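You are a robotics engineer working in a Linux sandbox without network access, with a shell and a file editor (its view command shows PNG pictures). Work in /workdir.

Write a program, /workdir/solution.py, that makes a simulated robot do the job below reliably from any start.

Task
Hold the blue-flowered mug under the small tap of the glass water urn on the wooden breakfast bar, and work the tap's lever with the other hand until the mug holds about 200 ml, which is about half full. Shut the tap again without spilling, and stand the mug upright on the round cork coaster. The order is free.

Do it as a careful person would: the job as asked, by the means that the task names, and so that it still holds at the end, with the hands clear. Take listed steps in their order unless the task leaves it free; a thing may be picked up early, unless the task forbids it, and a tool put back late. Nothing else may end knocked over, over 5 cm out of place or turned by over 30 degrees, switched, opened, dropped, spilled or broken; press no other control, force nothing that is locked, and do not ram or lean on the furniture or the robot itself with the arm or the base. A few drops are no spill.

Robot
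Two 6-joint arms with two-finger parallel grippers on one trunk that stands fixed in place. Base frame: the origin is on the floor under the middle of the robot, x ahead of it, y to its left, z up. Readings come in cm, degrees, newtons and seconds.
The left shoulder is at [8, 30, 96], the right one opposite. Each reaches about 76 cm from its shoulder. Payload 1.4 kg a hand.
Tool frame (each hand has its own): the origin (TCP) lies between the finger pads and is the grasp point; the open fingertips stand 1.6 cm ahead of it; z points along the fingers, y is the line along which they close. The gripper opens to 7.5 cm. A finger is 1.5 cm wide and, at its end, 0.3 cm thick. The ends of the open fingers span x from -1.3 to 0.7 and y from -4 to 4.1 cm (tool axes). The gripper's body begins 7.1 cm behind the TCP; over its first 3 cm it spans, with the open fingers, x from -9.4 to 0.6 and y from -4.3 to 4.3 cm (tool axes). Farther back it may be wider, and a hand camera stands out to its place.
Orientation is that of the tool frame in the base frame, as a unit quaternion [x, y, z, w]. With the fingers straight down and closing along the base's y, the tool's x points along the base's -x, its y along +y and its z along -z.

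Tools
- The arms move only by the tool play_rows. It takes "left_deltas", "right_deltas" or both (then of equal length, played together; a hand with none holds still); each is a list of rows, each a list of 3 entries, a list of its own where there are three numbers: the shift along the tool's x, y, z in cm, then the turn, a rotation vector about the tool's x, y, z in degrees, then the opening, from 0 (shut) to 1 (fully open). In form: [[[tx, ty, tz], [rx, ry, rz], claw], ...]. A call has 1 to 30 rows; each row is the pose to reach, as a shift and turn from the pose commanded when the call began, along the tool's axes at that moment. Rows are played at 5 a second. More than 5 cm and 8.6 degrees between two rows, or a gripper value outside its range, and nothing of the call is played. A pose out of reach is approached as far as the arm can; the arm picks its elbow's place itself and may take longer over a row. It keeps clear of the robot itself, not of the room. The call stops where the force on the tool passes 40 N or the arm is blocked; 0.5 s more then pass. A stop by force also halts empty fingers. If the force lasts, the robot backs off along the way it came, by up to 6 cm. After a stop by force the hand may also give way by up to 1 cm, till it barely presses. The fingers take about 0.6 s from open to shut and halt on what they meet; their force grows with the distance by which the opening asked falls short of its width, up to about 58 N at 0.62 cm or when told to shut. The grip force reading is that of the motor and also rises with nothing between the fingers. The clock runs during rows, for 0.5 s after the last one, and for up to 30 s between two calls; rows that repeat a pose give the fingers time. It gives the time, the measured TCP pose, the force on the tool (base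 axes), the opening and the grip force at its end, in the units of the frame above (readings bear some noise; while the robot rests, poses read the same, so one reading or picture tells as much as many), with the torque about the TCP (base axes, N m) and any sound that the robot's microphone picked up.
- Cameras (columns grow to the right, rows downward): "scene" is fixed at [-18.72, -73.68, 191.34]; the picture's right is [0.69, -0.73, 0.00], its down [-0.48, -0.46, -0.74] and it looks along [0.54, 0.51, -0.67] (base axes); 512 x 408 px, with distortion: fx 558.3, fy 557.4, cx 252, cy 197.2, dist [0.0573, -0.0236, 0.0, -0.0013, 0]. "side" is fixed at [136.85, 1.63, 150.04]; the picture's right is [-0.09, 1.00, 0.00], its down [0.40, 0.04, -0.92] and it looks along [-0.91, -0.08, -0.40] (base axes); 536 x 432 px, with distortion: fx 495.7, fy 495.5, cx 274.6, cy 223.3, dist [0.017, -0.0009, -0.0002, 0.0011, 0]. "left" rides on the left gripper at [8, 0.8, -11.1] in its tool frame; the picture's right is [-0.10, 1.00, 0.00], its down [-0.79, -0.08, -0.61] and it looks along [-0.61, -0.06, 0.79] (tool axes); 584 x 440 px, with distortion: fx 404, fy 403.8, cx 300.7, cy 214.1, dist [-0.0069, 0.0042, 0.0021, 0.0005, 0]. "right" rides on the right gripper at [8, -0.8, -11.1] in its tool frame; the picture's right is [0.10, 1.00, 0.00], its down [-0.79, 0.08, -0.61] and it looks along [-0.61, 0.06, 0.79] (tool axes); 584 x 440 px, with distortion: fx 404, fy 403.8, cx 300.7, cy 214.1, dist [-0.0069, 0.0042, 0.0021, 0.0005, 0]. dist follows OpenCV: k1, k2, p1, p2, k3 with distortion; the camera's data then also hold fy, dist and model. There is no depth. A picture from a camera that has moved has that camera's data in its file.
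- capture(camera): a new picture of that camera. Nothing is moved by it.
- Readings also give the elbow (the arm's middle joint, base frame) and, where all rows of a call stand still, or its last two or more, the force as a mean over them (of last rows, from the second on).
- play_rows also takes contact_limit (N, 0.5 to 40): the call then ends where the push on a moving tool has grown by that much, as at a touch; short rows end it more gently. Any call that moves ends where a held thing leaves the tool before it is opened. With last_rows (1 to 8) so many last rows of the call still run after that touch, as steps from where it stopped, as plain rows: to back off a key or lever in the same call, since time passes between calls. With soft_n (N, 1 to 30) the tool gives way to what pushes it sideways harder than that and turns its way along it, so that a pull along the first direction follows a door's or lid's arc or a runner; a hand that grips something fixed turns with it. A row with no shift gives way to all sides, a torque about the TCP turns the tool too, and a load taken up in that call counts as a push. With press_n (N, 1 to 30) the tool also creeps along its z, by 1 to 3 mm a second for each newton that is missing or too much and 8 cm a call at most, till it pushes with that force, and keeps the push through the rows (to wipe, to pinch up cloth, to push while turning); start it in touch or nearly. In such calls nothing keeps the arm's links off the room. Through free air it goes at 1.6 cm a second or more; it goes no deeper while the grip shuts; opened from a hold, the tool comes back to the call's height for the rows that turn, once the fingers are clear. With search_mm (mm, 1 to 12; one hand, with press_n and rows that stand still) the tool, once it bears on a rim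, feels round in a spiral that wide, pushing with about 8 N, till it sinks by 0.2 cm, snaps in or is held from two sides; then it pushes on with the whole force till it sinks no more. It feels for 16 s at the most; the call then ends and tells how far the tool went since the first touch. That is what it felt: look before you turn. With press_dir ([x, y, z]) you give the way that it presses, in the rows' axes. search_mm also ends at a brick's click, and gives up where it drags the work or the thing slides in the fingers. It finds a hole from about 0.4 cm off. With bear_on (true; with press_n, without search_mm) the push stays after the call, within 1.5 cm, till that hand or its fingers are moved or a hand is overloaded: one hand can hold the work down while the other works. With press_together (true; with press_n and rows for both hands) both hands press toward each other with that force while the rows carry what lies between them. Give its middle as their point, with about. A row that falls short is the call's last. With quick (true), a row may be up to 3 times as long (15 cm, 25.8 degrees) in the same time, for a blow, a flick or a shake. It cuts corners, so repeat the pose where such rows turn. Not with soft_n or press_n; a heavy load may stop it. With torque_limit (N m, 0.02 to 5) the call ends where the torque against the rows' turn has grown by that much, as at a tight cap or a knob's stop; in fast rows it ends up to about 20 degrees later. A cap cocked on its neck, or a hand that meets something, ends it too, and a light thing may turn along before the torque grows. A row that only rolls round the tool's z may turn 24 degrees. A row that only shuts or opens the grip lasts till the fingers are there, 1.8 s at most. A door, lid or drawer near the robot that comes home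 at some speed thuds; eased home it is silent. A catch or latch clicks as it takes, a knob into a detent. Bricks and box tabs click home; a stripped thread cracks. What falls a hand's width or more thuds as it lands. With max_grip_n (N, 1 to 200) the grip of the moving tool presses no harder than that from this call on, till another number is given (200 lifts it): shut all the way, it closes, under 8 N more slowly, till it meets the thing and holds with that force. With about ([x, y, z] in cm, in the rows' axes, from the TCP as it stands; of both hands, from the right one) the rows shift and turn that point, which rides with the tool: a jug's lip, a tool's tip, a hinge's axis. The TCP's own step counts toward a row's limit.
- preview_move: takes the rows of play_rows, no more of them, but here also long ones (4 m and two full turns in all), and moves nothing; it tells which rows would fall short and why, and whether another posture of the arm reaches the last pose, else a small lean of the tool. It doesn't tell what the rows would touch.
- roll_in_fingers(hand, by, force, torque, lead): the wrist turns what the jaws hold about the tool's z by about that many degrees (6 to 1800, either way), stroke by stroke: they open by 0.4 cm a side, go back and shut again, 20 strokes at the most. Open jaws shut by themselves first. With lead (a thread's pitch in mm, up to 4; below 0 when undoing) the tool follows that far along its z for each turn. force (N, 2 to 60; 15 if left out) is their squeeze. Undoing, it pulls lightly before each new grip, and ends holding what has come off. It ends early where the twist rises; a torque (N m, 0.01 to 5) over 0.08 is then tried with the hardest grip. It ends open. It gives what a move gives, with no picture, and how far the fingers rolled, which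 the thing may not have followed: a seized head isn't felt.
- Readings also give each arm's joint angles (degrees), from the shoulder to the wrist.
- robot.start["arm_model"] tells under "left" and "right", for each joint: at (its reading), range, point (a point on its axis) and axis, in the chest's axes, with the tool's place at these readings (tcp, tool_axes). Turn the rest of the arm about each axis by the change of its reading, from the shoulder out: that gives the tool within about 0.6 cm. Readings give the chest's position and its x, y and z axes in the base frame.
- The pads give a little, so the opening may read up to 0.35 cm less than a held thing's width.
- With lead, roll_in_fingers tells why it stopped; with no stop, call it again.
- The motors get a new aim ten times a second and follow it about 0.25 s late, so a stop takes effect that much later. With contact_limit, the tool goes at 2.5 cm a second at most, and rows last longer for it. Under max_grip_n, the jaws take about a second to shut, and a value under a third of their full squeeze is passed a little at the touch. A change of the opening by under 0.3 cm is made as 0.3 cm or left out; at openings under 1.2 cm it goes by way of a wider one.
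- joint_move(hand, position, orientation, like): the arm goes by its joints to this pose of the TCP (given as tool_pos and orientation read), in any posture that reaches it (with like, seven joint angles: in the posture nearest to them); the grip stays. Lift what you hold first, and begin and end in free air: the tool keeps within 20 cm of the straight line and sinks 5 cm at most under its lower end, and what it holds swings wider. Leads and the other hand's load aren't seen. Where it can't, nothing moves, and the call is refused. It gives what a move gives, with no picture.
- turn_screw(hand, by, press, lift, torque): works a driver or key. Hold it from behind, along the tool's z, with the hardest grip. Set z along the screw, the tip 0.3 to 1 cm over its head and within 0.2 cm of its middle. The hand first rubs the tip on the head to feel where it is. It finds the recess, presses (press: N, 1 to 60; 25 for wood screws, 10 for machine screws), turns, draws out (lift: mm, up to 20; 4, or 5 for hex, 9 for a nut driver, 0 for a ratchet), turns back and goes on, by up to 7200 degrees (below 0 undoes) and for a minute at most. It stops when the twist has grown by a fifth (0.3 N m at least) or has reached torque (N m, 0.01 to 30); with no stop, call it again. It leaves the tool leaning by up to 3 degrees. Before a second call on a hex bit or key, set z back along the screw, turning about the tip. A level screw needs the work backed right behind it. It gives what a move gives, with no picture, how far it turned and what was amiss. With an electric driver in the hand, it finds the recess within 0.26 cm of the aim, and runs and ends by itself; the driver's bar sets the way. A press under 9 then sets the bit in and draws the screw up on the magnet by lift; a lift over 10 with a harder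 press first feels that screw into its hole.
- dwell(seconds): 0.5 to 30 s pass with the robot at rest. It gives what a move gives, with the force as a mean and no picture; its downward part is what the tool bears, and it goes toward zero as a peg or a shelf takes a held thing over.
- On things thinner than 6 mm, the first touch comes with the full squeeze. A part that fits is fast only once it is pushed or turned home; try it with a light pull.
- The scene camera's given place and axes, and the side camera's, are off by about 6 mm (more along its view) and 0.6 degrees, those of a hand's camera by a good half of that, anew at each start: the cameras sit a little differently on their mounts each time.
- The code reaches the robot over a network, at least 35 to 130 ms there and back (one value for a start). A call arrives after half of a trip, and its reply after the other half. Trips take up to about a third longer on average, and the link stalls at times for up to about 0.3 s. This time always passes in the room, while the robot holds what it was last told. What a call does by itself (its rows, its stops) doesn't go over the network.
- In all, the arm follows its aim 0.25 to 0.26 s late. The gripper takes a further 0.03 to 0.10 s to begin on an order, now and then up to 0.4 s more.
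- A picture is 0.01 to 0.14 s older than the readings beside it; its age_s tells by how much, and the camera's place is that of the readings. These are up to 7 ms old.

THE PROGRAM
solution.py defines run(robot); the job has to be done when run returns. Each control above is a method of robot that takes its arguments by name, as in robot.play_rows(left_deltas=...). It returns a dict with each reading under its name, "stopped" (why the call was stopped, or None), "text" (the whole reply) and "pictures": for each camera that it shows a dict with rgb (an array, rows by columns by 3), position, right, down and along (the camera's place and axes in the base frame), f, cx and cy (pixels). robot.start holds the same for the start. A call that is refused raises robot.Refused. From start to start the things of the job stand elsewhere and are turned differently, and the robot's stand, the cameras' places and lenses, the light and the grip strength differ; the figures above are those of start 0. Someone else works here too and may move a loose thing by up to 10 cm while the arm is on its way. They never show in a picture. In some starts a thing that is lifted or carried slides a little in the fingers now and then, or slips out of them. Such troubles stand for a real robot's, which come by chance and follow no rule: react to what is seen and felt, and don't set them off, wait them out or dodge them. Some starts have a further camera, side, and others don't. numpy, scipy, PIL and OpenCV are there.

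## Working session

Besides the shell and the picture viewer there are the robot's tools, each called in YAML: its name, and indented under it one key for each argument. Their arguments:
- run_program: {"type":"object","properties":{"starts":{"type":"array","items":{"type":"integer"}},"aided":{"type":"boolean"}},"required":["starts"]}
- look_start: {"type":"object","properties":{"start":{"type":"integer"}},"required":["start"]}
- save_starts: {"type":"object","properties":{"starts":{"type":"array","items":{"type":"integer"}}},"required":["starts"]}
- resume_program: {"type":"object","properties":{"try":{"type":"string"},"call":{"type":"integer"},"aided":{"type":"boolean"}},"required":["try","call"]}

Start 0 reads:
clock: 0.0
left_tool_pos: [39.75, 29.91, 88.54]
left_orientation: [0.005, 1.0, 0.004, 0.001]
left_contact_force: [0.2, 1.3, -0.6]
left_ft_torque: [0.02, -0.02, 0.03]
left_finger_gap: 7.5
left_grasp_force: 0.0
left_joint angles: [0.4, 26.7, 0.0, 93.2, 59.9, 90.5, -0.2]
left_elbow: [19.92, 29.91, 119.59]
right_tool_pos: [30.31, -30.15, 88.41]
right_orientation: [-0.002, 1.0, -0.001, -0.006]
right_contact_force: [0.3, 0.5, 0.1]
right_ft_torque: [0.03, -0.02, 0.01]
right_finger_gap: 7.5
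right_grasp_force: 0.1
right_joint angles: [-0.2, 8.0, 0.0, 118.4, 54.2, 90.1, -0.5]
right_elbow: [11.71, -30.01, 122.09]
chest position: [0.0, -0.01, 95.99]
chest axes: [[1.0, 0.0, 0.0], [0.0, 1.0, 0.0], [0.0, 0.0, 1.0]]
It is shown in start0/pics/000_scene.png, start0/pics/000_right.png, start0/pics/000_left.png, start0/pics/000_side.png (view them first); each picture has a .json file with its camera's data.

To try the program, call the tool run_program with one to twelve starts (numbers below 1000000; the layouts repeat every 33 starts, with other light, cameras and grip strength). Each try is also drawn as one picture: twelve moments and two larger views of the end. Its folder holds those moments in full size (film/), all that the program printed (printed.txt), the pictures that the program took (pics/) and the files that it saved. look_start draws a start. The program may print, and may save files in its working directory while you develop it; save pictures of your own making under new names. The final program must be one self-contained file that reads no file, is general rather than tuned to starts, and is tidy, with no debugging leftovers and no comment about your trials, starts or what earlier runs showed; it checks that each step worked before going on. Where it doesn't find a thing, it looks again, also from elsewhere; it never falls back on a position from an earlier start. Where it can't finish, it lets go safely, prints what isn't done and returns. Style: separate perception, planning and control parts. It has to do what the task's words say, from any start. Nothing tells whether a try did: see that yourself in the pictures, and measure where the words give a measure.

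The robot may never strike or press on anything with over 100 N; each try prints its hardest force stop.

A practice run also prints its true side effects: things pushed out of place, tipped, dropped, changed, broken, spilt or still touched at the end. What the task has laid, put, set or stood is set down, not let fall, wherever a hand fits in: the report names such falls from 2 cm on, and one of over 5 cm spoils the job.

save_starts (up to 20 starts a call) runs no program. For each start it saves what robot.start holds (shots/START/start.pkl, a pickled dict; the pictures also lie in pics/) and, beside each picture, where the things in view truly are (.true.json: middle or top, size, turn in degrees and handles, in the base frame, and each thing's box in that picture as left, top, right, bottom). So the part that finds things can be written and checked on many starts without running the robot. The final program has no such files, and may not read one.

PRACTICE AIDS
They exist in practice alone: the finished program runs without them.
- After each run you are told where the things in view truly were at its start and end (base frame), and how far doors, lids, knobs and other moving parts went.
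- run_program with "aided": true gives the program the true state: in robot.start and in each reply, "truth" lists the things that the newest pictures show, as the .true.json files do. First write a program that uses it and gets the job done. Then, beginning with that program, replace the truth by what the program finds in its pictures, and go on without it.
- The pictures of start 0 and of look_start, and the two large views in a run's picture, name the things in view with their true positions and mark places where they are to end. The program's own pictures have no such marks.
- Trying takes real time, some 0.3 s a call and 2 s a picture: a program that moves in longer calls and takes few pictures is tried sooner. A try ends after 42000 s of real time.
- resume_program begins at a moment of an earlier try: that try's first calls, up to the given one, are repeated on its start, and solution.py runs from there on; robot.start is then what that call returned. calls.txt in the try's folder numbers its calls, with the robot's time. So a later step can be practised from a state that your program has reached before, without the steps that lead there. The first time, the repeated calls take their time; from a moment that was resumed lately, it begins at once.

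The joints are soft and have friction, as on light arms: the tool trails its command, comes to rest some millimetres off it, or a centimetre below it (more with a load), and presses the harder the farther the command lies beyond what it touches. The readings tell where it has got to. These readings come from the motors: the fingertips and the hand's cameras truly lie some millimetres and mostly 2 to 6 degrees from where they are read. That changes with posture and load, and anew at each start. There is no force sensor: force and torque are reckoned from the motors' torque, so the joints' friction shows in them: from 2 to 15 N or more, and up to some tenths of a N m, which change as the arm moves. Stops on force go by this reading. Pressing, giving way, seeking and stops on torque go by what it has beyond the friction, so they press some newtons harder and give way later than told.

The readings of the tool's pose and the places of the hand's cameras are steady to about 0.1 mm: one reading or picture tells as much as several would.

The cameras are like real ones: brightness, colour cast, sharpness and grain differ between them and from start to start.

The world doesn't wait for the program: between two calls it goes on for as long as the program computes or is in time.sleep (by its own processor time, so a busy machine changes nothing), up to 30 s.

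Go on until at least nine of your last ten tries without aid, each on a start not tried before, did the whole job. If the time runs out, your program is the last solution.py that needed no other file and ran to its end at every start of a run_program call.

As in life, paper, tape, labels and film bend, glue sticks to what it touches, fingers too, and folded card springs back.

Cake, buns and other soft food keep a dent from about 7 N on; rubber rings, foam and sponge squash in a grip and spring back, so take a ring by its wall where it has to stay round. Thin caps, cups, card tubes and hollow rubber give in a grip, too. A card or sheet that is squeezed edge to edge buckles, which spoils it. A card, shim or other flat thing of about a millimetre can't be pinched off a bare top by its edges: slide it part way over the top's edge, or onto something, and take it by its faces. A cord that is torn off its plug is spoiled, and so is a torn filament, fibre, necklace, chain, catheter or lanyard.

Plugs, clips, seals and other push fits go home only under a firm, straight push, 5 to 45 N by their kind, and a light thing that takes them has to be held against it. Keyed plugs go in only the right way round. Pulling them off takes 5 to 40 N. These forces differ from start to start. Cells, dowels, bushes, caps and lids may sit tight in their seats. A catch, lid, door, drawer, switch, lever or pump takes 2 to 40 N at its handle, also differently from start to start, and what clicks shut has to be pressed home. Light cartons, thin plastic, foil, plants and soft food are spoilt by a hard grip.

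```bash
cd /workdir; ls -laR . | head -50; cat start0/pics/*.json; nproc; free -g; python3 -c "import numpy, scipy, cv2, PIL; print(numpy.__version__, scipy.__version__, cv2.__version__, PIL.__version__)"; python3 --version; pip list 2>/dev/null
```

```text
.:
total 16
drwxr-xr-x  4 agent agent 4096 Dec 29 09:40 .
drwxr-xr-x 22 root  root  4096 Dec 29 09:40 ..
drwxr-xr-x  2 agent agent 4096 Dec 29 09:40 pics
drwxr-xr-x  3 agent agent 4096 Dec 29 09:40 start0

./pics:
total 8
drwxr-xr-x 2 agent agent 4096 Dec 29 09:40 .
drwxr-xr-x 4 agent agent 4096 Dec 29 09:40 ..

./start0:
total 12
drwxr-xr-x 3 agent agent 4096 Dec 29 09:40 .
drwxr-xr-x 4 agent agent 4096 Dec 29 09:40 ..
drwxr-xr-x 2 agent agent 4096 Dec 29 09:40 pics

./start0/pics:
total 1268
drwxr-xr-x 2 agent agent   4096 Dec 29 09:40 .
drwxr-xr-x 3 agent agent   4096 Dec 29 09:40 ..
-rw-r--r-- 1 agent agent    272 Jan  1  1970 000_left.json
-rw-r--r-- 1 agent agent 282050 Jan  1  1970 000_left.png
-rw-r--r-- 1 agent agent    274 Jan  1  1970 000_right.json
-rw-r--r-- 1 agent agent 304481 Jan  1  1970 000_right.png
-rw-r--r-- 1 agent agent    273 Jan  1  1970 000_scene.json
-rw-r--r-- 1 agent agent 321392 Jan  1  1970 000_scene.png
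-rw-r--r-- 1 agent agent    274 Jan  1  1970 000_side.json
-rw-r--r-- 1 agent agent 359971 Jan  1  1970 000_side.png
{"position": [31.75, 30.75, 99.54], "right": [0.1087, 0.994, 0.0094], "down": [0.785, -0.0916, 0.6127], "along": [0.6099, -0.0592, -0.7903], "f": 404.0, "cx": 300.7, "cy": 214.1, "fy": 403.8, "dist": [-0.0069, 0.0042, 0.0021, 0.0005, 0], "model": "radial", "age_s": 0.037}{"position": [22.43, -31.02, 99.59], "right": [-0.1019, 0.9948, -0.0007], "down": [0.794, 0.0818, 0.6023], "along": [0.5993, 0.0608, -0.7982], "f": 404.0, "cx": 300.7, "cy": 214.1, "fy": 403.8, "dist": [-0.0069, 0.0042, 0.0021, 0.0005, 0], "model": "radial", "age_s": 0.028}{"position": [-18.72, -73.68, 191.34], "right": [0.6877, -0.726, 0.0], "down": [-0.4848, -0.4593, -0.7444], "along": [0.5404, 0.5119, -0.6678], "f": 558.3, "cx": 252.0, "cy": 197.2, "fy": 557.4, "dist": [0.0573, -0.0236, 0.0, -0.0013, 0], "model": "radial", "age_s": 0.025}{"position": [136.85, 1.63, 150.04], "right": [-0.0903, 0.9959, 0.0], "down": [0.3962, 0.0359, -0.9174], "along": [-0.9137, -0.0829, -0.3979], "f": 495.7, "cx": 274.6, "cy": 223.3, "fy": 495.5, "dist": [0.017, -0.0009, -0.0002, 0.0011, 0], "model": "radial", "age_s": 0.042}2
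               total        used        free      shared  buff/cache   available
Mem:               3           0           3           0           0           3
Swap:              0           0           0
2.3.5 1.16.1 4.12.0 12.3.0
Python 3.13.15
```

View /workdir/start0/pics/000_scene.png

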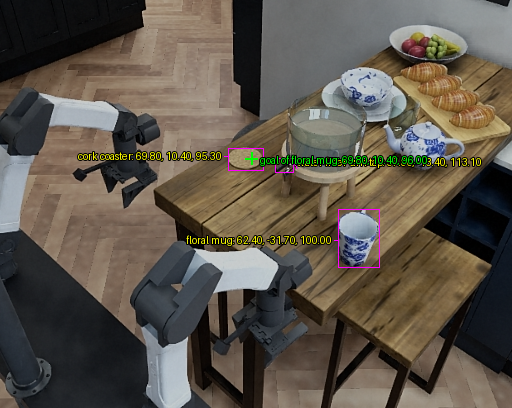

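View /workdir/start0/pics/000_side.png

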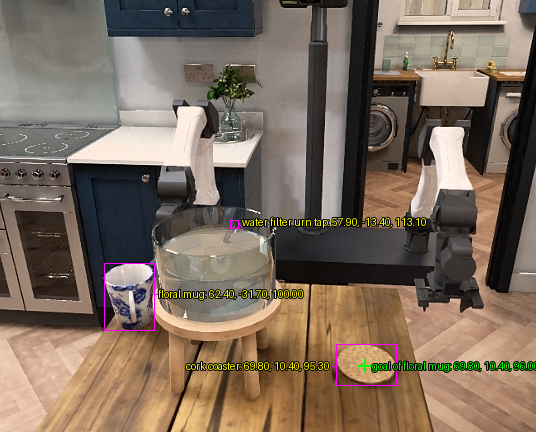

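View /workdir/start0/pics/000_left.png

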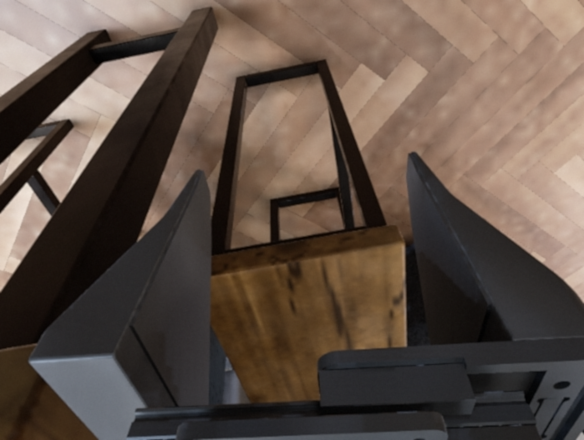

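View /workdir/start0/pics/000_right.png

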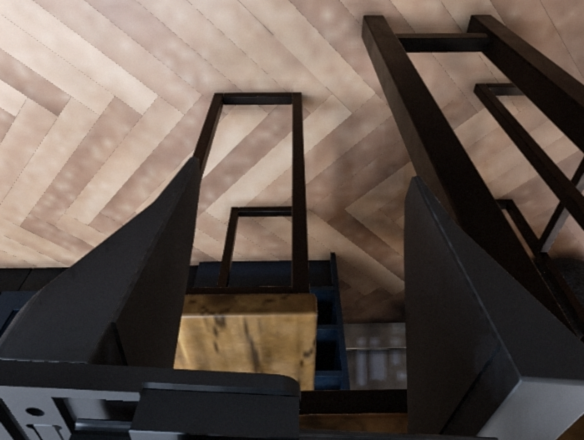

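save_starts:
  starts: [0,1,2,3,4,5,6,7,8,9,10,11,12,13,14,15,16,17,18,19]

```text
shots/0: start.pkl, pics/000_scene.true.json, pics/000_right.true.json, pics/000_left.true.json, pics/000_side.true.json
shots/1: start.pkl, pics/000_scene.true.json, pics/000_right.true.json, pics/000_left.true.json, pics/000_side.true.json
shots/2: start.pkl, pics/000_scene.true.json, pics/000_right.true.json, pics/000_left.true.json, pics/000_side.true.json
shots/3: start.pkl, pics/000_scene.true.json, pics/000_right.true.json, pics/000_left.true.json, pics/000_side.true.json
shots/4: start.pkl, pics/000_scene.true.json, pics/000_right.true.json, pics/000_left.true.json, pics/000_side.true.json
shots/5: start.pkl, pics/000_scene.true.json, pics/000_right.true.json, pics/000_left.true.json, pics/000_side.true.json
shots/6: start.pkl, pics/000_scene.true.json, pics/000_right.true.json, pics/000_left.true.json, pics/000_side.true.json
shots/7: start.pkl, pics/000_scene.true.json, pics/000_right.true.json, pics/000_left.true.json, pics/000_side.true.json
shots/8: start.pkl, pics/000_scene.true.json, pics/000_right.true.json, pics/000_left.true.json, pics/000_side.true.json
shots/9: start.pkl, pics/000_scene.true.json, pics/000_right.true.json, pics/000_left.true.json, pics/000_side.true.json
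shots/10: start.pkl, pics/000_scene.true.json, pics/000_right.true.json, pics/000_left.true.json, pics/000_side.true.json
shots/11: start.pkl, pics/000_scene.true.json, pics/000_right.true.json, pics/000_left.true.json, pics/000_side.true.json
shots/12: start.pkl, pics/000_scene.true.json, pics/000_right.true.json, pics/000_left.true.json, pics/000_side.true.json
shots/13: start.pkl, pics/000_scene.true.json, pics/000_right.true.json, pics/000_left.true.json, pics/000_side.true.json
shots/14: start.pkl, pics/000_scene.true.json, pics/000_right.true.json, pics/000_left.true.json, pics/000_side.true.json
shots/15: start.pkl, pics/000_scene.true.json, pics/000_right.true.json, pics/000_left.true.json, pics/000_side.true.json
shots/16: start.pkl, pics/000_scene.true.json, pics/000_right.true.json, pics/000_left.true.json, pics/000_side.true.json
shots/17: start.pkl, pics/000_scene.true.json, pics/000_right.true.json, pics/000_left.true.json, pics/000_side.true.json
shots/18: start.pkl, pics/000_scene.true.json, pics/000_right.true.json, pics/000_left.true.json, pics/000_side.true.json
shots/19: start.pkl, pics/000_scene.true.json, pics/000_right.true.json, pics/000_left.true.json, pics/000_side.true.json
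```

save_starts:
  starts: [20,21,22,23,24,25,26,27,28,29,30,31,32]

```text
shots/20: start.pkl, pics/000_scene.true.json, pics/000_right.true.json, pics/000_left.true.json, pics/000_side.true.json
shots/21: start.pkl, pics/000_scene.true.json, pics/000_right.true.json, pics/000_left.true.json, pics/000_side.true.json
shots/22: start.pkl, pics/000_scene.true.json, pics/000_right.true.json, pics/000_left.true.json, pics/000_side.true.json
shots/23: start.pkl, pics/000_scene.true.json, pics/000_right.true.json, pics/000_left.true.json, pics/000_side.true.json
shots/24: start.pkl, pics/000_scene.true.json, pics/000_right.true.json, pics/000_left.true.json, pics/000_side.true.json
shots/25: start.pkl, pics/000_scene.true.json, pics/000_right.true.json, pics/000_left.true.json, pics/000_side.true.json
shots/26: start.pkl, pics/000_scene.true.json, pics/000_right.true.json, pics/000_left.true.json, pics/000_side.true.json
shots/27: start.pkl, pics/000_scene.true.json, pics/000_right.true.json, pics/000_left.true.json, pics/000_side.true.json
shots/28: start.pkl, pics/000_scene.true.json, pics/000_right.true.json, pics/000_left.true.json, pics/000_side.true.json
shots/29: start.pkl, pics/000_scene.true.json, pics/000_right.true.json, pics/000_left.true.json, pics/000_side.true.json
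shots/30: start.pkl, pics/000_scene.true.json, pics/000_right.true.json, pics/000_left.true.json, pics/000_side.true.json
shots/31: start.pkl, pics/000_scene.true.json, pics/000_right.true.json, pics/000_left.true.json, pics/000_side.true.json
shots/32: start.pkl, pics/000_scene.true.json, pics/000_right.true.json, pics/000_left.true.json, pics/000_side.true.json
```

```bash
cd /workdir; ls shots/0 shots/0/pics; cat shots/0/pics/000_scene.true.json; echo; cat shots/0/pics/000_side.true.json; echo; python3 -c "
import pickle
d=pickle.load(open('shots/0/start.pkl','rb'))
for k,v in d.items():
    if k=='pictures':
        for c,p in v.items(): print(c,{a:(b if a!='rgb' else b.shape) for a,b in p.items()})
    else: print(k,repr(v))
"
```

```text
shots/0:
pics
start.pkl

shots/0/pics:
000_left.json
000_left.png
000_left.true.json
000_right.json
000_right.png
000_right.true.json
000_scene.json
000_scene.png
000_scene.true.json
000_side.json
000_side.png
000_side.true.json
{"time_s": 0.0, "things": [{"name": "floral mug", "centre": [62.4, -31.7, 100.0], "size": [12.4, 8.4, 10.0], "yaw": 22.0, "tilt": 0, "foot_top_z": [95.0, 105.0], "box": [338, 209, 379, 267]}, {"name": "cork coaster", "centre": [69.8, 10.4, 95.3], "size": [9.6, 9.1, 0.7], "yaw": -142.0, "tilt": 0, "foot_top_z": [95.0, 95.7], "box": [228, 148, 263, 170]}, {"name": "water filter urn tap", "centre": [57.9, -13.4, 113.1], "handles": [[56.0, -13.4, 113.4]], "moves": "turns", "axis": [0.0, 0.0, 1.0], "pivot": [59.5, -13.4, 112.0], "now": 0.0, "shut_open": [0.0, 80.0], "box": [275, 158, 293, 172]}]}
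{"time_s": 0.0, "things": [{"name": "floral mug", "centre": [62.4, -31.7, 100.0], "size": [12.4, 8.4, 10.0], "yaw": 22.0, "tilt": 0, "foot_top_z": [95.0, 105.0], "box": [104, 263, 154, 330]}, {"name": "cork coaster", "centre": [69.8, 10.4, 95.3], "size": [9.6, 9.1, 0.7], "yaw": -142.0, "tilt": 0, "foot_top_z": [95.0, 95.7], "box": [336, 344, 396, 385]}, {"name": "water filter urn tap", "centre": [57.9, -13.4, 113.1], "handles": [[56.0, -13.4, 113.4]], "moves": "turns", "axis": [0.0, 0.0, 1.0], "pivot": [59.5, -13.4, 112.0], "now": 0.0, "shut_open": [0.0, 80.0], "box": [230, 220, 238, 228]}]}
stopped None
text 'clock: 0.0\nleft_tool_pos: [39.75, 29.91, 88.54]\nleft_orientation: [0.005, 1.0, 0.004, 0.001]\nleft_contact_force: [0.2, 1.3, -0.6]\nleft_ft_torque: [0.02, -0.02, 0.03]\nleft_finger_gap: 7.5\nleft_grasp_force: 0.0\nleft_joint angles: [0.4, 26.7, 0.0, 93.2, 59.9, 90.5, -0.2]\nleft_elbow: [19.92, 29.91, 119.59]\nright_tool_pos: [30.31, -30.15, 88.41]\nright_orientation: [-0.002, 1.0, -0.001, -0.006]\nright_contact_force: [0.3, 0.5, 0.1]\nright_ft_torque: [0.03, -0.02, 0.01]\nright_finger_gap: 7.5\nright_grasp_force: 0.1\nright_joint angles: [-0.2, 8.0, 0.0, 118.4, 54.2, 90.1, -0.5]\nright_elbow: [11.71, -30.01, 122.09]\nchest position: [0.0, -0.01, 95.99]\nchest axes: [[1.0, 0.0, 0.0], [0.0, 1.0, 0.0], [0.0, 0.0, 1.0]]'
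clock 0.0
left_tool_pos [39.75, 29.91, 88.54]
left_orientation [0.005, 1.0, 0.004, 0.001]
left_contact_force [0.2, 1.3, -0.6]
left_ft_torque [0.02, -0.02, 0.03]
left_finger_gap 7.5
left_grasp_force 0.0
left_joint angles [0.4, 26.7, 0.0, 93.2, 59.9, 90.5, -0.2]
left_elbow [19.92, 29.91, 119.59]
right_tool_pos [30.31, -30.15, 88.41]
right_orientation [-0.002, 1.0, -0.001, -0.006]
right_contact_force [0.3, 0.5, 0.1]
right_ft_torque [0.03, -0.02, 0.01]
right_finger_gap 7.5
right_grasp_force 0.1
right_joint angles [-0.2, 8.0, 0.0, 118.4, 54.2, 90.1, -0.5]
right_elbow [11.71, -30.01, 122.09]
chest position [0.0, -0.01, 95.99]
chest axes [[1.0, 0.0, 0.0], [0.0, 1.0, 0.0], [0.0, 0.0, 1.0]]
scene {'position': array([-18.72, -73.68, 191.34]), 'right': array([ 0.6877, -0.726 ,  0.    ]), 'down': array([-0.4848, -0.4593, -0.7444]), 'along': array([ 0.5404,  0.5119, -0.6678]), 'f': 558.3, 'cx': 252.0, 'cy': 197.2, 'fy': 557.4, 'dist': array([ 0.0573, -0.0236,  0.    , -0.0013,  0.    ]), 'model': 'radial', 'age_s': 0.025, 'rgb': (408, 512, 3)}
right {'position': array([ 22.43, -31.02,  99.59]), 'right': array([-1.019e-01,  9.948e-01, -7.000e-04]), 'down': array([0.794 , 0.0818, 0.6023]), 'along': array([ 0.5993,  0.0608, -0.7982]), 'f': 404.0, 'cx': 300.7, 'cy': 214.1, 'fy': 403.8, 'dist': array([-0.0069,  0.0042,  0.0021,  0.0005,  0.    ]), 'model': 'radial', 'age_s': 0.028, 'rgb': (440, 584, 3)}
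left {'position': array([31.75, 30.75, 99.54]), 'right': array([0.1087, 0.994 , 0.0094]), 'down': array([ 0.785 , -0.0916,  0.6127]), 'along': array([ 0.6099, -0.0592, -0.7903]), 'f': 404.0, 'cx': 300.7, 'cy': 214.1, 'fy': 403.8, 'dist': array([-0.0069,  0.0042,  0.0021,  0.0005,  0.    ]), 'model': 'radial', 'age_s': 0.037, 'rgb': (440, 584, 3)}
side {'position': array([136.85,   1.63, 150.04]), 'right': array([-0.0903,  0.9959,  0.    ]), 'down': array([ 0.3962,  0.0359, -0.9174]), 'along': array([-0.9137, -0.0829, -0.3979]), 'f': 495.7, 'cx': 274.6, 'cy': 223.3, 'fy': 495.5, 'dist': array([ 0.017 , -0.0009, -0.0002,  0.0011,  0.    ]), 'model': 'radial', 'age_s': 0.042, 'rgb': (432, 536, 3)}
arm_model {'left': {'at': [0.42, 26.68, 0.0, 93.25, 59.93, 90.51, -0.17], 'range': [[-148.0, 173.0], [-88.0, 118.0], [0.0, 0.0], [2.0, 175.0], [-88.0, 88.0], [2.0, 178.0], [-118.0, 118.0]], 'point': [[6.0, 30.0, -4.09], [8.0, 29.98, 0.0], [8.0, 29.98, 0.0], [19.85, 29.9, 23.59], [44.08, 29.72, 16.57], [48.05, 29.69, 9.18], [44.11, 29.75, 5.64]], 'axis': [[0.0, 0.0, -1.0], [0.0073, 1.0, 0.0], [0.0, 0.0, 0.0], [0.0073, 1.0, 0.0], [0.0073, 1.0, 0.0], [1.0, -0.0073, 0.0025], [-0.0026, -0.0089, 1.0]], 'slides': [False, False, False, False, False, False, False], 'tcp': [39.74, 29.91, -7.47], 'tool_axes': [[-0.9999, 0.0102, -0.0025], [0.0102, 0.9999, 0.009], [0.0026, 0.0089, -1.0]]}, 'right': {'at': [-0.19, 8.05, 0.0, 118.42, 54.19, 90.13, -0.51], 'range': [[-148.0, 173.0], [-88.0, 118.0], [0.0, 0.0], [2.0, 175.0], [-88.0, 88.0], [2.0, 178.0], [-118.0, 118.0]], 'point': [[6.0, -30.0, -4.09], [8.0, -30.0, 0.0], [8.0, -30.0, 0.0], [11.7, -30.02, 26.14], [34.96, -30.09, 16.4], [38.83, -30.11, 8.96], [34.84, -30.1, 5.47]], 'axis': [[0.0, 0.0, 1.0], [0.0033, 1.0, 0.0], [0.0, 0.0, 0.0], [0.0033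, 1.0, 0.0], [0.0033, 1.0, 0.0], [-0.9999, 0.0033, 0.0116], [-0.0116, -0.0022, -0.9999]], 'slides': [False, False, False, False, False, False, False], 'tcp': [30.29, -30.15, -7.58], 'tool_axes': [[-0.9999, -0.0057, 0.0116], [-0.0057, 1.0, -0.0021], [-0.0116, -0.0022, -0.9999]]}}
```

```bash
cd /workdir; mkdir -p dev; cat > dev/summ.py <<'E'
import pickle, json, os, numpy as np, cv2
ims=[]
for s in range(33):
    d=pickle.load(open(f'shots/{s}/start.pkl','rb'))
    t=json.load(open(f'shots/{s}/pics/000_scene.true.json'))['things']
    print(s, 'side' in d, d['left_tool_pos'], d['right_tool_pos'], d['chest position'], np.round(d['scene']['position'],0), d['scene']['rgb'].shape, d['scene']['f'])
    for x in t:
        print('    ',{k:v for k,v in x.items() if k not in('box','moves','tilt')})
E
python3 dev/summ.py; python3 -c "
import pickle
d=pickle.load(open('shots/0/start.pkl','rb')); print(d.keys())"
```

```text
dict_keys(['stopped', 'text', 'clock', 'left_tool_pos', 'left_orientation', 'left_contact_force', 'left_ft_torque', 'left_finger_gap', 'left_grasp_force', 'left_joint angles', 'left_elbow', 'right_tool_pos', 'right_orientation', 'right_contact_force', 'right_ft_torque', 'right_finger_gap', 'right_grasp_force', 'right_joint angles', 'right_elbow', 'chest position', 'chest axes', 'pictures', 'arm_model'])Traceback (most recent call last):
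  File "/workdir/dev/summ.py", line 6, in <module>
    print(s, 'side' in d, d['left_tool_pos'], d['right_tool_pos'], d['chest position'], np.round(d['scene']['position'],0), d['scene']['rgb'].shape, d['scene']['f'])
                                                                                                 ~^^^^^^^^^
KeyError: 'scene'
```

```bash
cd /workdir; cat > dev/summ.py <<'E'
import pickle, json, os, numpy as np, cv2
ims=[]
for s in range(33):
    d=pickle.load(open(f'shots/{s}/start.pkl','rb'))
    P=d['pictures']
    t=json.load(open(f'shots/{s}/pics/000_scene.true.json'))['things']
    print(s, 'side' in P, d['left_tool_pos'], d['right_tool_pos'], np.round(P['scene']['position'],0), P['scene']['rgb'].shape, P['scene']['f'])
    for x in t:
        if 'pivot' in x: print('    tap', x['centre'],x['handles'],x['pivot'],x['axis'],x['shut_open'])
        else: print('    ',x['name'],x['centre'],x['size'],x['yaw'],x['foot_top_z'])
E
python3 dev/summ.py
```

```text
0 True [39.75, 29.91, 88.54] [30.31, -30.15, 88.41] [-19. -74. 191.] (408, 512, 3) 558.3
     floral mug [62.4, -31.7, 100.0] [12.4, 8.4, 10.0] 22.0 [95.0, 105.0]
     cork coaster [69.8, 10.4, 95.3] [9.6, 9.1, 0.7] -142.0 [95.0, 95.7]
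    tap [57.9, -13.4, 113.1] [[56.0, -13.4, 113.4]] [59.5, -13.4, 112.0] [0.0, 0.0, 1.0] [0.0, 80.0]
1 True [30.72, 29.73, 88.47] [30.66, -30.21, 88.43] [ 49. -76. 159.] (408, 512, 3) 496.0
     floral mug [52.1, -19.6, 100.0] [12.4, 8.4, 10.0] 46.0 [95.0, 105.0]
     cork coaster [51.1, 13.4, 95.3] [9.6, 9.1, 0.7] -102.0 [95.0, 95.7]
2 True [39.74, 30.17, 88.49] [30.53, -30.14, 88.44] [  9. -48. 183.] (408, 512, 3) 446.8
     floral mug [59.1, -29.1, 100.0] [12.4, 8.4, 10.0] 133.0 [95.0, 105.0]
     cork coaster [60.2, 8.3, 95.3] [9.6, 9.1, 0.7] -79.0 [95.0, 95.7]
    tap [53.8, -9.0, 113.1] [[51.9, -9.0, 113.4]] [55.4, -9.0, 112.0] [0.0, 0.0, 1.0] [0.0, 80.0]
3 True [30.67, 30.01, 88.5] [30.61, -29.77, 88.45] [ 31. -74. 163.] (408, 512, 3) 486.6
     floral mug [58.5, -23.8, 100.0] [12.4, 8.4, 10.0] 156.0 [95.0, 105.0]
     cork coaster [64.4, 19.6, 95.3] [9.6, 9.1, 0.7] -172.0 [95.0, 95.7]
4 True [30.61, 29.97, 88.59] [39.84, -30.18, 88.51] [ 22. -81. 206.] (408, 512, 3) 546.5
     floral mug [61.1, -15.7, 100.0] [12.4, 8.4, 10.0] -141.0 [95.0, 105.0]
     cork coaster [48.9, 24.3, 95.3] [9.6, 9.1, 0.7] 95.0 [95.0, 95.7]
    tap [57.9, 11.8, 113.1] [[56.0, 11.8, 113.4]] [59.5, 11.8, 112.0] [0.0, 0.0, 1.0] [0.0, 80.0]
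5 True [30.45, 30.0, 88.7] [30.58, -30.14, 88.41] [ 11. -50. 180.] (408, 512, 3) 407.5
     floral mug [59.8, -17.2, 100.0] [12.4, 8.4, 10.0] 97.0 [95.0, 105.0]
     cork coaster [55.4, 21.9, 95.3] [9.6, 9.1, 0.7] -172.0 [95.0, 95.7]
    tap [49.0, 1.0, 113.1] [[47.1, 1.0, 113.4]] [50.6, 1.0, 112.0] [0.0, 0.0, 1.0] [0.0, 80.0]
6 True [30.73, 29.8, 88.57] [30.72, -29.9, 88.47] [ 13. -72. 214.] (408, 512, 3) 558.3
     floral mug [64.7, -26.9, 100.0] [12.4, 8.4, 10.0] -167.0 [95.0, 105.0]
     cork coaster [74.9, 15.4, 95.3] [9.6, 9.1, 0.7] 105.0 [95.0, 95.7]
7 True [30.57, 29.8, 88.48] [30.7, -29.95, 88.46] [ 52. -74. 218.] (408, 512, 3) 558.3
     floral mug [65.1, -22.4, 100.0] [12.4, 8.4, 10.0] 159.0 [95.0, 105.0]
     cork coaster [67.0, 14.7, 95.3] [9.6, 9.1, 0.7] 15.0 [95.0, 95.7]
8 True [39.83, 30.05, 88.51] [30.48, -30.05, 88.43] [ 22.  45. 185.] (408, 512, 3) 400.5
     floral mug [56.7, -32.7, 100.0] [12.4, 8.4, 10.0] -33.0 [95.0, 105.0]
     cork coaster [75.3, 12.9, 95.3] [9.6, 9.1, 0.7] -63.0 [95.0, 95.7]
    tap [60.4, -7.4, 113.1] [[59.0, -6.0, 113.4]] [61.5, -8.5, 112.0] [0.0, 0.0, 1.0] [0.0, 80.0]
9 True [30.53, 29.83, 88.52] [30.71, -30.0, 88.47] [ 16. -62. 172.] (408, 512, 3) 378.8
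     floral mug [59.5, -22.9, 100.0] [12.4, 8.4, 10.0] -47.0 [95.0, 105.0]
     cork coaster [63.1, 14.1, 95.3] [9.6, 9.1, 0.7] 107.0 [95.0, 95.7]
10 True [30.49, 30.06, 88.52] [39.76, -30.25, 88.41] [ 14.  70. 169.] (408, 512, 3) 417.7
     floral mug [71.0, -1.3, 100.0] [12.4, 8.4, 10.0] 22.0 [95.0, 105.0]
     cork coaster [68.5, 35.4, 95.3] [9.6, 9.1, 0.7] -55.0 [95.0, 95.7]
    tap [57.9, 16.5, 113.1] [[56.0, 16.5, 113.4]] [59.5, 16.5, 112.0] [0.0, 0.0, 1.0] [0.0, 80.0]
11 True [30.64, 29.84, 88.39] [30.92, -29.77, 88.49] [ 15. -50. 183.] (408, 512, 3) 400.3
     floral mug [60.3, -24.2, 100.0] [12.4, 8.4, 10.0] -70.0 [95.0, 105.0]
     cork coaster [74.1, 18.5, 95.3] [9.6, 9.1, 0.7] -111.0 [95.0, 95.7]
12 True [39.91, 29.71, 88.54] [30.62, -29.99, 88.43] [   8. -103.  193.] (408, 512, 3) 558.3
     floral mug [66.3, -41.5, 100.0] [12.4, 8.4, 10.0] -30.0 [95.0, 105.0]
     cork coaster [63.7, -1.5, 95.3] [9.6, 9.1, 0.7] -82.0 [95.0, 95.7]
    tap [54.6, -19.0, 113.1] [[52.7, -19.0, 113.4]] [56.2, -19.0, 112.0] [0.0, 0.0, 1.0] [0.0, 80.0]
     water filter urn [66.2, -19.0, 107.5] [20.0, 24.9, 25.0] -90.0 [95.0, 120.0]
13 True [30.5, 30.2, 88.5] [39.97, -30.06, 88.48] [  9. -60. 218.] (408, 512, 3) 558.3
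     floral mug [61.9, -16.7, 100.0] [12.4, 8.4, 10.0] 147.0 [95.0, 105.0]
     cork coaster [54.6, 11.2, 95.3] [9.6, 9.1, 0.7] -78.0 [95.0, 95.7]
14 True [30.63, 30.08, 88.46] [30.34, -30.15, 88.44] [110.  18. 172.] (408, 512, 3) 458.9
     floral mug [60.4, -20.7, 100.0] [12.4, 8.4, 10.0] -178.0 [95.0, 105.0]
     cork coaster [53.8, 23.6, 95.3] [9.6, 9.1, 0.7] -14.0 [95.0, 95.7]
    tap [49.0, 1.0, 113.1] [[47.1, 1.0, 113.4]] [50.6, 1.0, 112.0] [0.0, 0.0, 1.0] [0.0, 80.0]
15 True [30.46, 29.98, 88.47] [30.65, -29.92, 88.44] [ 21. -48. 187.] (408, 512, 3) 530.1
     floral mug [54.6, -19.8, 100.0] [12.4, 8.4, 10.0] -97.0 [95.0, 105.0]
     cork coaster [68.7, 19.9, 95.3] [9.6, 9.1, 0.7] 99.0 [95.0, 95.7]
16 True [30.64, 30.05, 88.54] [30.66, -29.92, 88.46] [ 18. -66. 167.] (408, 512, 3) 377.8
     floral mug [51.9, -15.2, 100.0] [12.4, 8.4, 10.0] -4.0 [95.0, 105.0]
     cork coaster [54.0, 19.7, 95.3] [9.6, 9.1, 0.7] 61.0 [95.0, 95.7]
    tap [48.1, 1.0, 113.1] [[46.2, 1.0, 113.4]] [49.7, 1.0, 112.0] [0.0, 0.0, 1.0] [0.0, 80.0]
17 True [30.53, 29.81, 88.49] [30.53, -30.02, 88.43] [ 40. -63. 176.] (408, 512, 3) 508.2
     floral mug [51.2, -23.0, 100.0] [12.4, 8.4, 10.0] 8.0 [95.0, 105.0]
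     cork coaster [49.5, 13.9, 95.3] [9.6, 9.1, 0.7] 106.0 [95.0, 95.7]
18 True [39.77, 30.12, 88.51] [30.63, -30.15, 88.43] [108. -24. 178.] (408, 512, 3) 496.1
     floral mug [53.0, -27.2, 100.0] [12.4, 8.4, 10.0] -2.0 [95.0, 105.0]
     cork coaster [70.9, 17.1, 95.3] [9.6, 9.1, 0.7] -36.0 [95.0, 95.7]
    tap [58.4, -0.4, 113.1] [[57.1, 0.9, 113.4]] [59.5, -1.6, 112.0] [0.0, 0.0, 1.0] [0.0, 80.0]
19 True [39.74, 29.95, 88.41] [28.97, -37.63, 88.43] [ 11.  54. 188.] (408, 512, 3) 454.3
     floral mug [38.5, -19.4, 100.0] [12.4, 8.4, 10.0] -38.0 [95.0, 105.0]
     cork coaster [68.7, 12.0, 95.3] [9.6, 9.1, 0.7] -94.0 [95.0, 95.7]
     kitchen-side bar stool [53.7, -46.7, 34.5] [44.0, 24.0, 69.0] 135.0 [0.0, 69.0]
     water filter urn [60.6, -16.5, 107.5] [20.0, 24.9, 25.0] -135.0 [95.0, 120.0]
20 True [30.61, 30.11, 88.54] [30.61, -29.87, 88.46] [  4. -37. 184.] (408, 512, 3) 558.3
     floral mug [59.0, -23.0, 100.0] [12.4, 8.4, 10.0] -149.0 [95.0, 105.0]
     cork coaster [52.6, 14.6, 95.3] [9.6, 9.1, 0.7] -23.0 [95.0, 95.7]
    tap [51.7, -4.0, 113.1] [[49.8, -4.0, 113.4]] [53.3, -4.0, 112.0] [0.0, 0.0, 1.0] [0.0, 80.0]
21 True [39.75, 30.04, 88.56] [30.72, -30.02, 88.48] [ 18. -72. 166.] (408, 512, 3) 386.0
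     floral mug [57.0, -28.6, 100.0] [12.4, 8.4, 10.0] -21.0 [95.0, 105.0]
     cork coaster [71.8, 9.3, 95.3] [9.6, 9.1, 0.7] -43.0 [95.0, 95.7]
22 True [30.69, 30.0, 88.58] [39.84, -30.33, 88.47] [ 23. -54. 183.] (408, 512, 3) 408.2
     floral mug [59.9, -14.3, 100.0] [12.4, 8.4, 10.0] 167.0 [95.0, 105.0]
     cork coaster [53.3, 23.7, 95.3] [9.6, 9.1, 0.7] 8.0 [95.0, 95.7]
    tap [54.6, 6.0, 113.1] [[52.7, 6.0, 113.4]] [56.2, 6.0, 112.0] [0.0, 0.0, 1.0] [0.0, 80.0]
23 True [39.76, 29.97, 88.48] [30.61, -29.96, 88.28] [119.  10. 168.] (408, 512, 3) 515.6
     floral mug [65.6, -29.1, 100.0] [12.4, 8.4, 10.0] -77.0 [95.0, 105.0]
     cork coaster [54.4, 11.7, 95.3] [9.6, 9.1, 0.7] -90.0 [95.0, 95.7]
    tap [52.4, -9.0, 113.1] [[50.5, -9.0, 113.4]] [54.0, -9.0, 112.0] [0.0, 0.0, 1.0] [0.0, 80.0]
24 True [39.37, 29.93, 89.1] [39.67, -30.33, 88.45] [ 30. -48. 186.] (408, 512, 3) 525.4
     floral mug [62.0, -21.4, 100.0] [12.4, 8.4, 10.0] 166.0 [95.0, 105.0]
     cork coaster [71.8, 22.4, 95.3] [9.6, 9.1, 0.7] -94.0 [95.0, 95.7]
    tap [60.9, 1.0, 113.1] [[59.0, 1.0, 113.4]] [62.5, 1.0, 112.0] [0.0, 0.0, 1.0] [0.0, 80.0]
25 True [30.68, 30.01, 88.47] [30.59, -30.24, 88.41] [  9. -43. 184.] (408, 512, 3) 558.3
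     floral mug [58.2, -19.1, 100.0] [12.4, 8.4, 10.0] -26.0 [95.0, 105.0]
     cork coaster [53.2, 18.9, 95.3] [9.6, 9.1, 0.7] 45.0 [95.0, 95.7]
    tap [48.0, 1.0, 113.1] [[46.1, 1.0, 113.4]] [49.6, 1.0, 112.0] [0.0, 0.0, 1.0] [0.0, 80.0]
26 True [39.97, 30.05, 88.55] [30.74, -30.22, 88.46] [ 14. -59. 174.] (408, 512, 3) 381.5
     floral mug [55.7, -29.0, 100.0] [12.4, 8.4, 10.0] 10.0 [95.0, 105.0]
     cork coaster [64.4, 14.9, 95.3] [9.6, 9.1, 0.7] 100.0 [95.0, 95.7]
    tap [57.9, -1.9, 113.1] [[56.0, -1.9, 113.4]] [59.5, -1.9, 112.0] [0.0, 0.0, 1.0] [0.0, 80.0]
27 True [39.77, 29.94, 88.42] [29.18, -37.71, 88.4] [100. -13. 187.] (408, 512, 3) 417.5
     floral mug [51.3, -31.1, 100.0] [12.4, 8.4, 10.0] 118.0 [95.0, 105.0]
     cork coaster [71.3, 7.9, 95.3] [9.6, 9.1, 0.7] -167.0 [95.0, 95.7]
28 True [30.24, 29.83, 89.02] [30.61, -29.74, 88.45] [ -9. -99. 234.] (408, 512, 3) 558.3
     floral mug [63.4, -20.2, 100.0] [12.4, 8.4, 10.0] 174.0 [95.0, 105.0]
     cork coaster [57.4, 17.0, 95.3] [9.6, 9.1, 0.7] 79.0 [95.0, 95.7]
    tap [51.6, -4.0, 113.1] [[49.7, -4.0, 113.4]] [53.2, -4.0, 112.0] [0.0, 0.0, 1.0] [0.0, 80.0]
29 True [39.82, 30.05, 88.5] [39.74, -29.78, 88.25] [139. -50. 195.] (408, 512, 3) 558.3
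     floral mug [62.1, -29.4, 100.0] [12.4, 8.4, 10.0] -107.0 [95.0, 105.0]
     cork coaster [70.8, 9.9, 95.3] [9.6, 9.1, 0.7] -145.0 [95.0, 95.7]
    tap [57.2, -9.0, 113.1] [[55.3, -9.0, 113.4]] [58.8, -9.0, 112.0] [0.0, 0.0, 1.0] [0.0, 80.0]
     water filter urn [68.8, -9.0, 107.5] [20.0, 24.9, 25.0] -90.0 [95.0, 120.0]
30 True [30.24, 30.02, 88.8] [30.78, -30.27, 88.42] [ 85.  43. 184.] (408, 512, 3) 475.1
     floral mug [52.3, -28.9, 100.0] [12.4, 8.4, 10.0] 180.0 [95.0, 105.0]
     cork coaster [58.4, 12.7, 95.3] [9.6, 9.1, 0.7] -114.0 [95.0, 95.7]
    tap [57.9, -7.5, 113.1] [[56.0, -7.5, 113.4]] [59.5, -7.5, 112.0] [0.0, 0.0, 1.0] [0.0, 80.0]
31 True [39.69, 30.22, 88.55] [30.29, -29.79, 88.46] [  2. -62. 216.] (408, 512, 3) 558.3
     floral mug [69.2, -32.3, 100.0] [12.4, 8.4, 10.0] -78.0 [95.0, 105.0]
     cork coaster [49.2, 12.8, 95.3] [9.6, 9.1, 0.7] -157.0 [95.0, 95.7]
    tap [57.9, -1.6, 113.1] [[56.0, -1.6, 113.4]] [59.5, -1.6, 112.0] [0.0, 0.0, 1.0] [0.0, 80.0]
32 True [30.64, 30.1, 88.58] [30.63, -29.83, 88.46] [ 10. -54. 176.] (408, 512, 3) 384.5
     floral mug [64.7, -21.8, 100.0] [12.4, 8.4, 10.0] 171.0 [95.0, 105.0]
     cork coaster [55.6, 20.4, 95.3] [9.6, 9.1, 0.7] 38.0 [95.0, 95.7]
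```

```bash
cd /workdir; cat > dev/mont.py <<'E'
import pickle, json, os, numpy as np, cv2
for cam in ['scene','side']:
  for k in range(0,33,12):
    ims=[]
    for s in range(k,k+12):
        if s<33:
            d=pickle.load(open(f'shots/{s}/start.pkl','rb'))
            im=d['pictures'][cam]['rgb'][:,:,::-1].copy()
            im=cv2.resize(im,(512,408))
            cv2.putText(im,str(s),(5,25),0,0.9,(0,255,255),2)
        else: im=np.zeros((408,512,3),np.uint8)
        ims.append(im)
    cv2.imwrite(f'dev/m_{cam}_{k}.png',np.vstack([np.hstack(ims[i:i+4]) for i in (0,4,8)]))
E
python3 dev/mont.py
```

```text
(no output)
```

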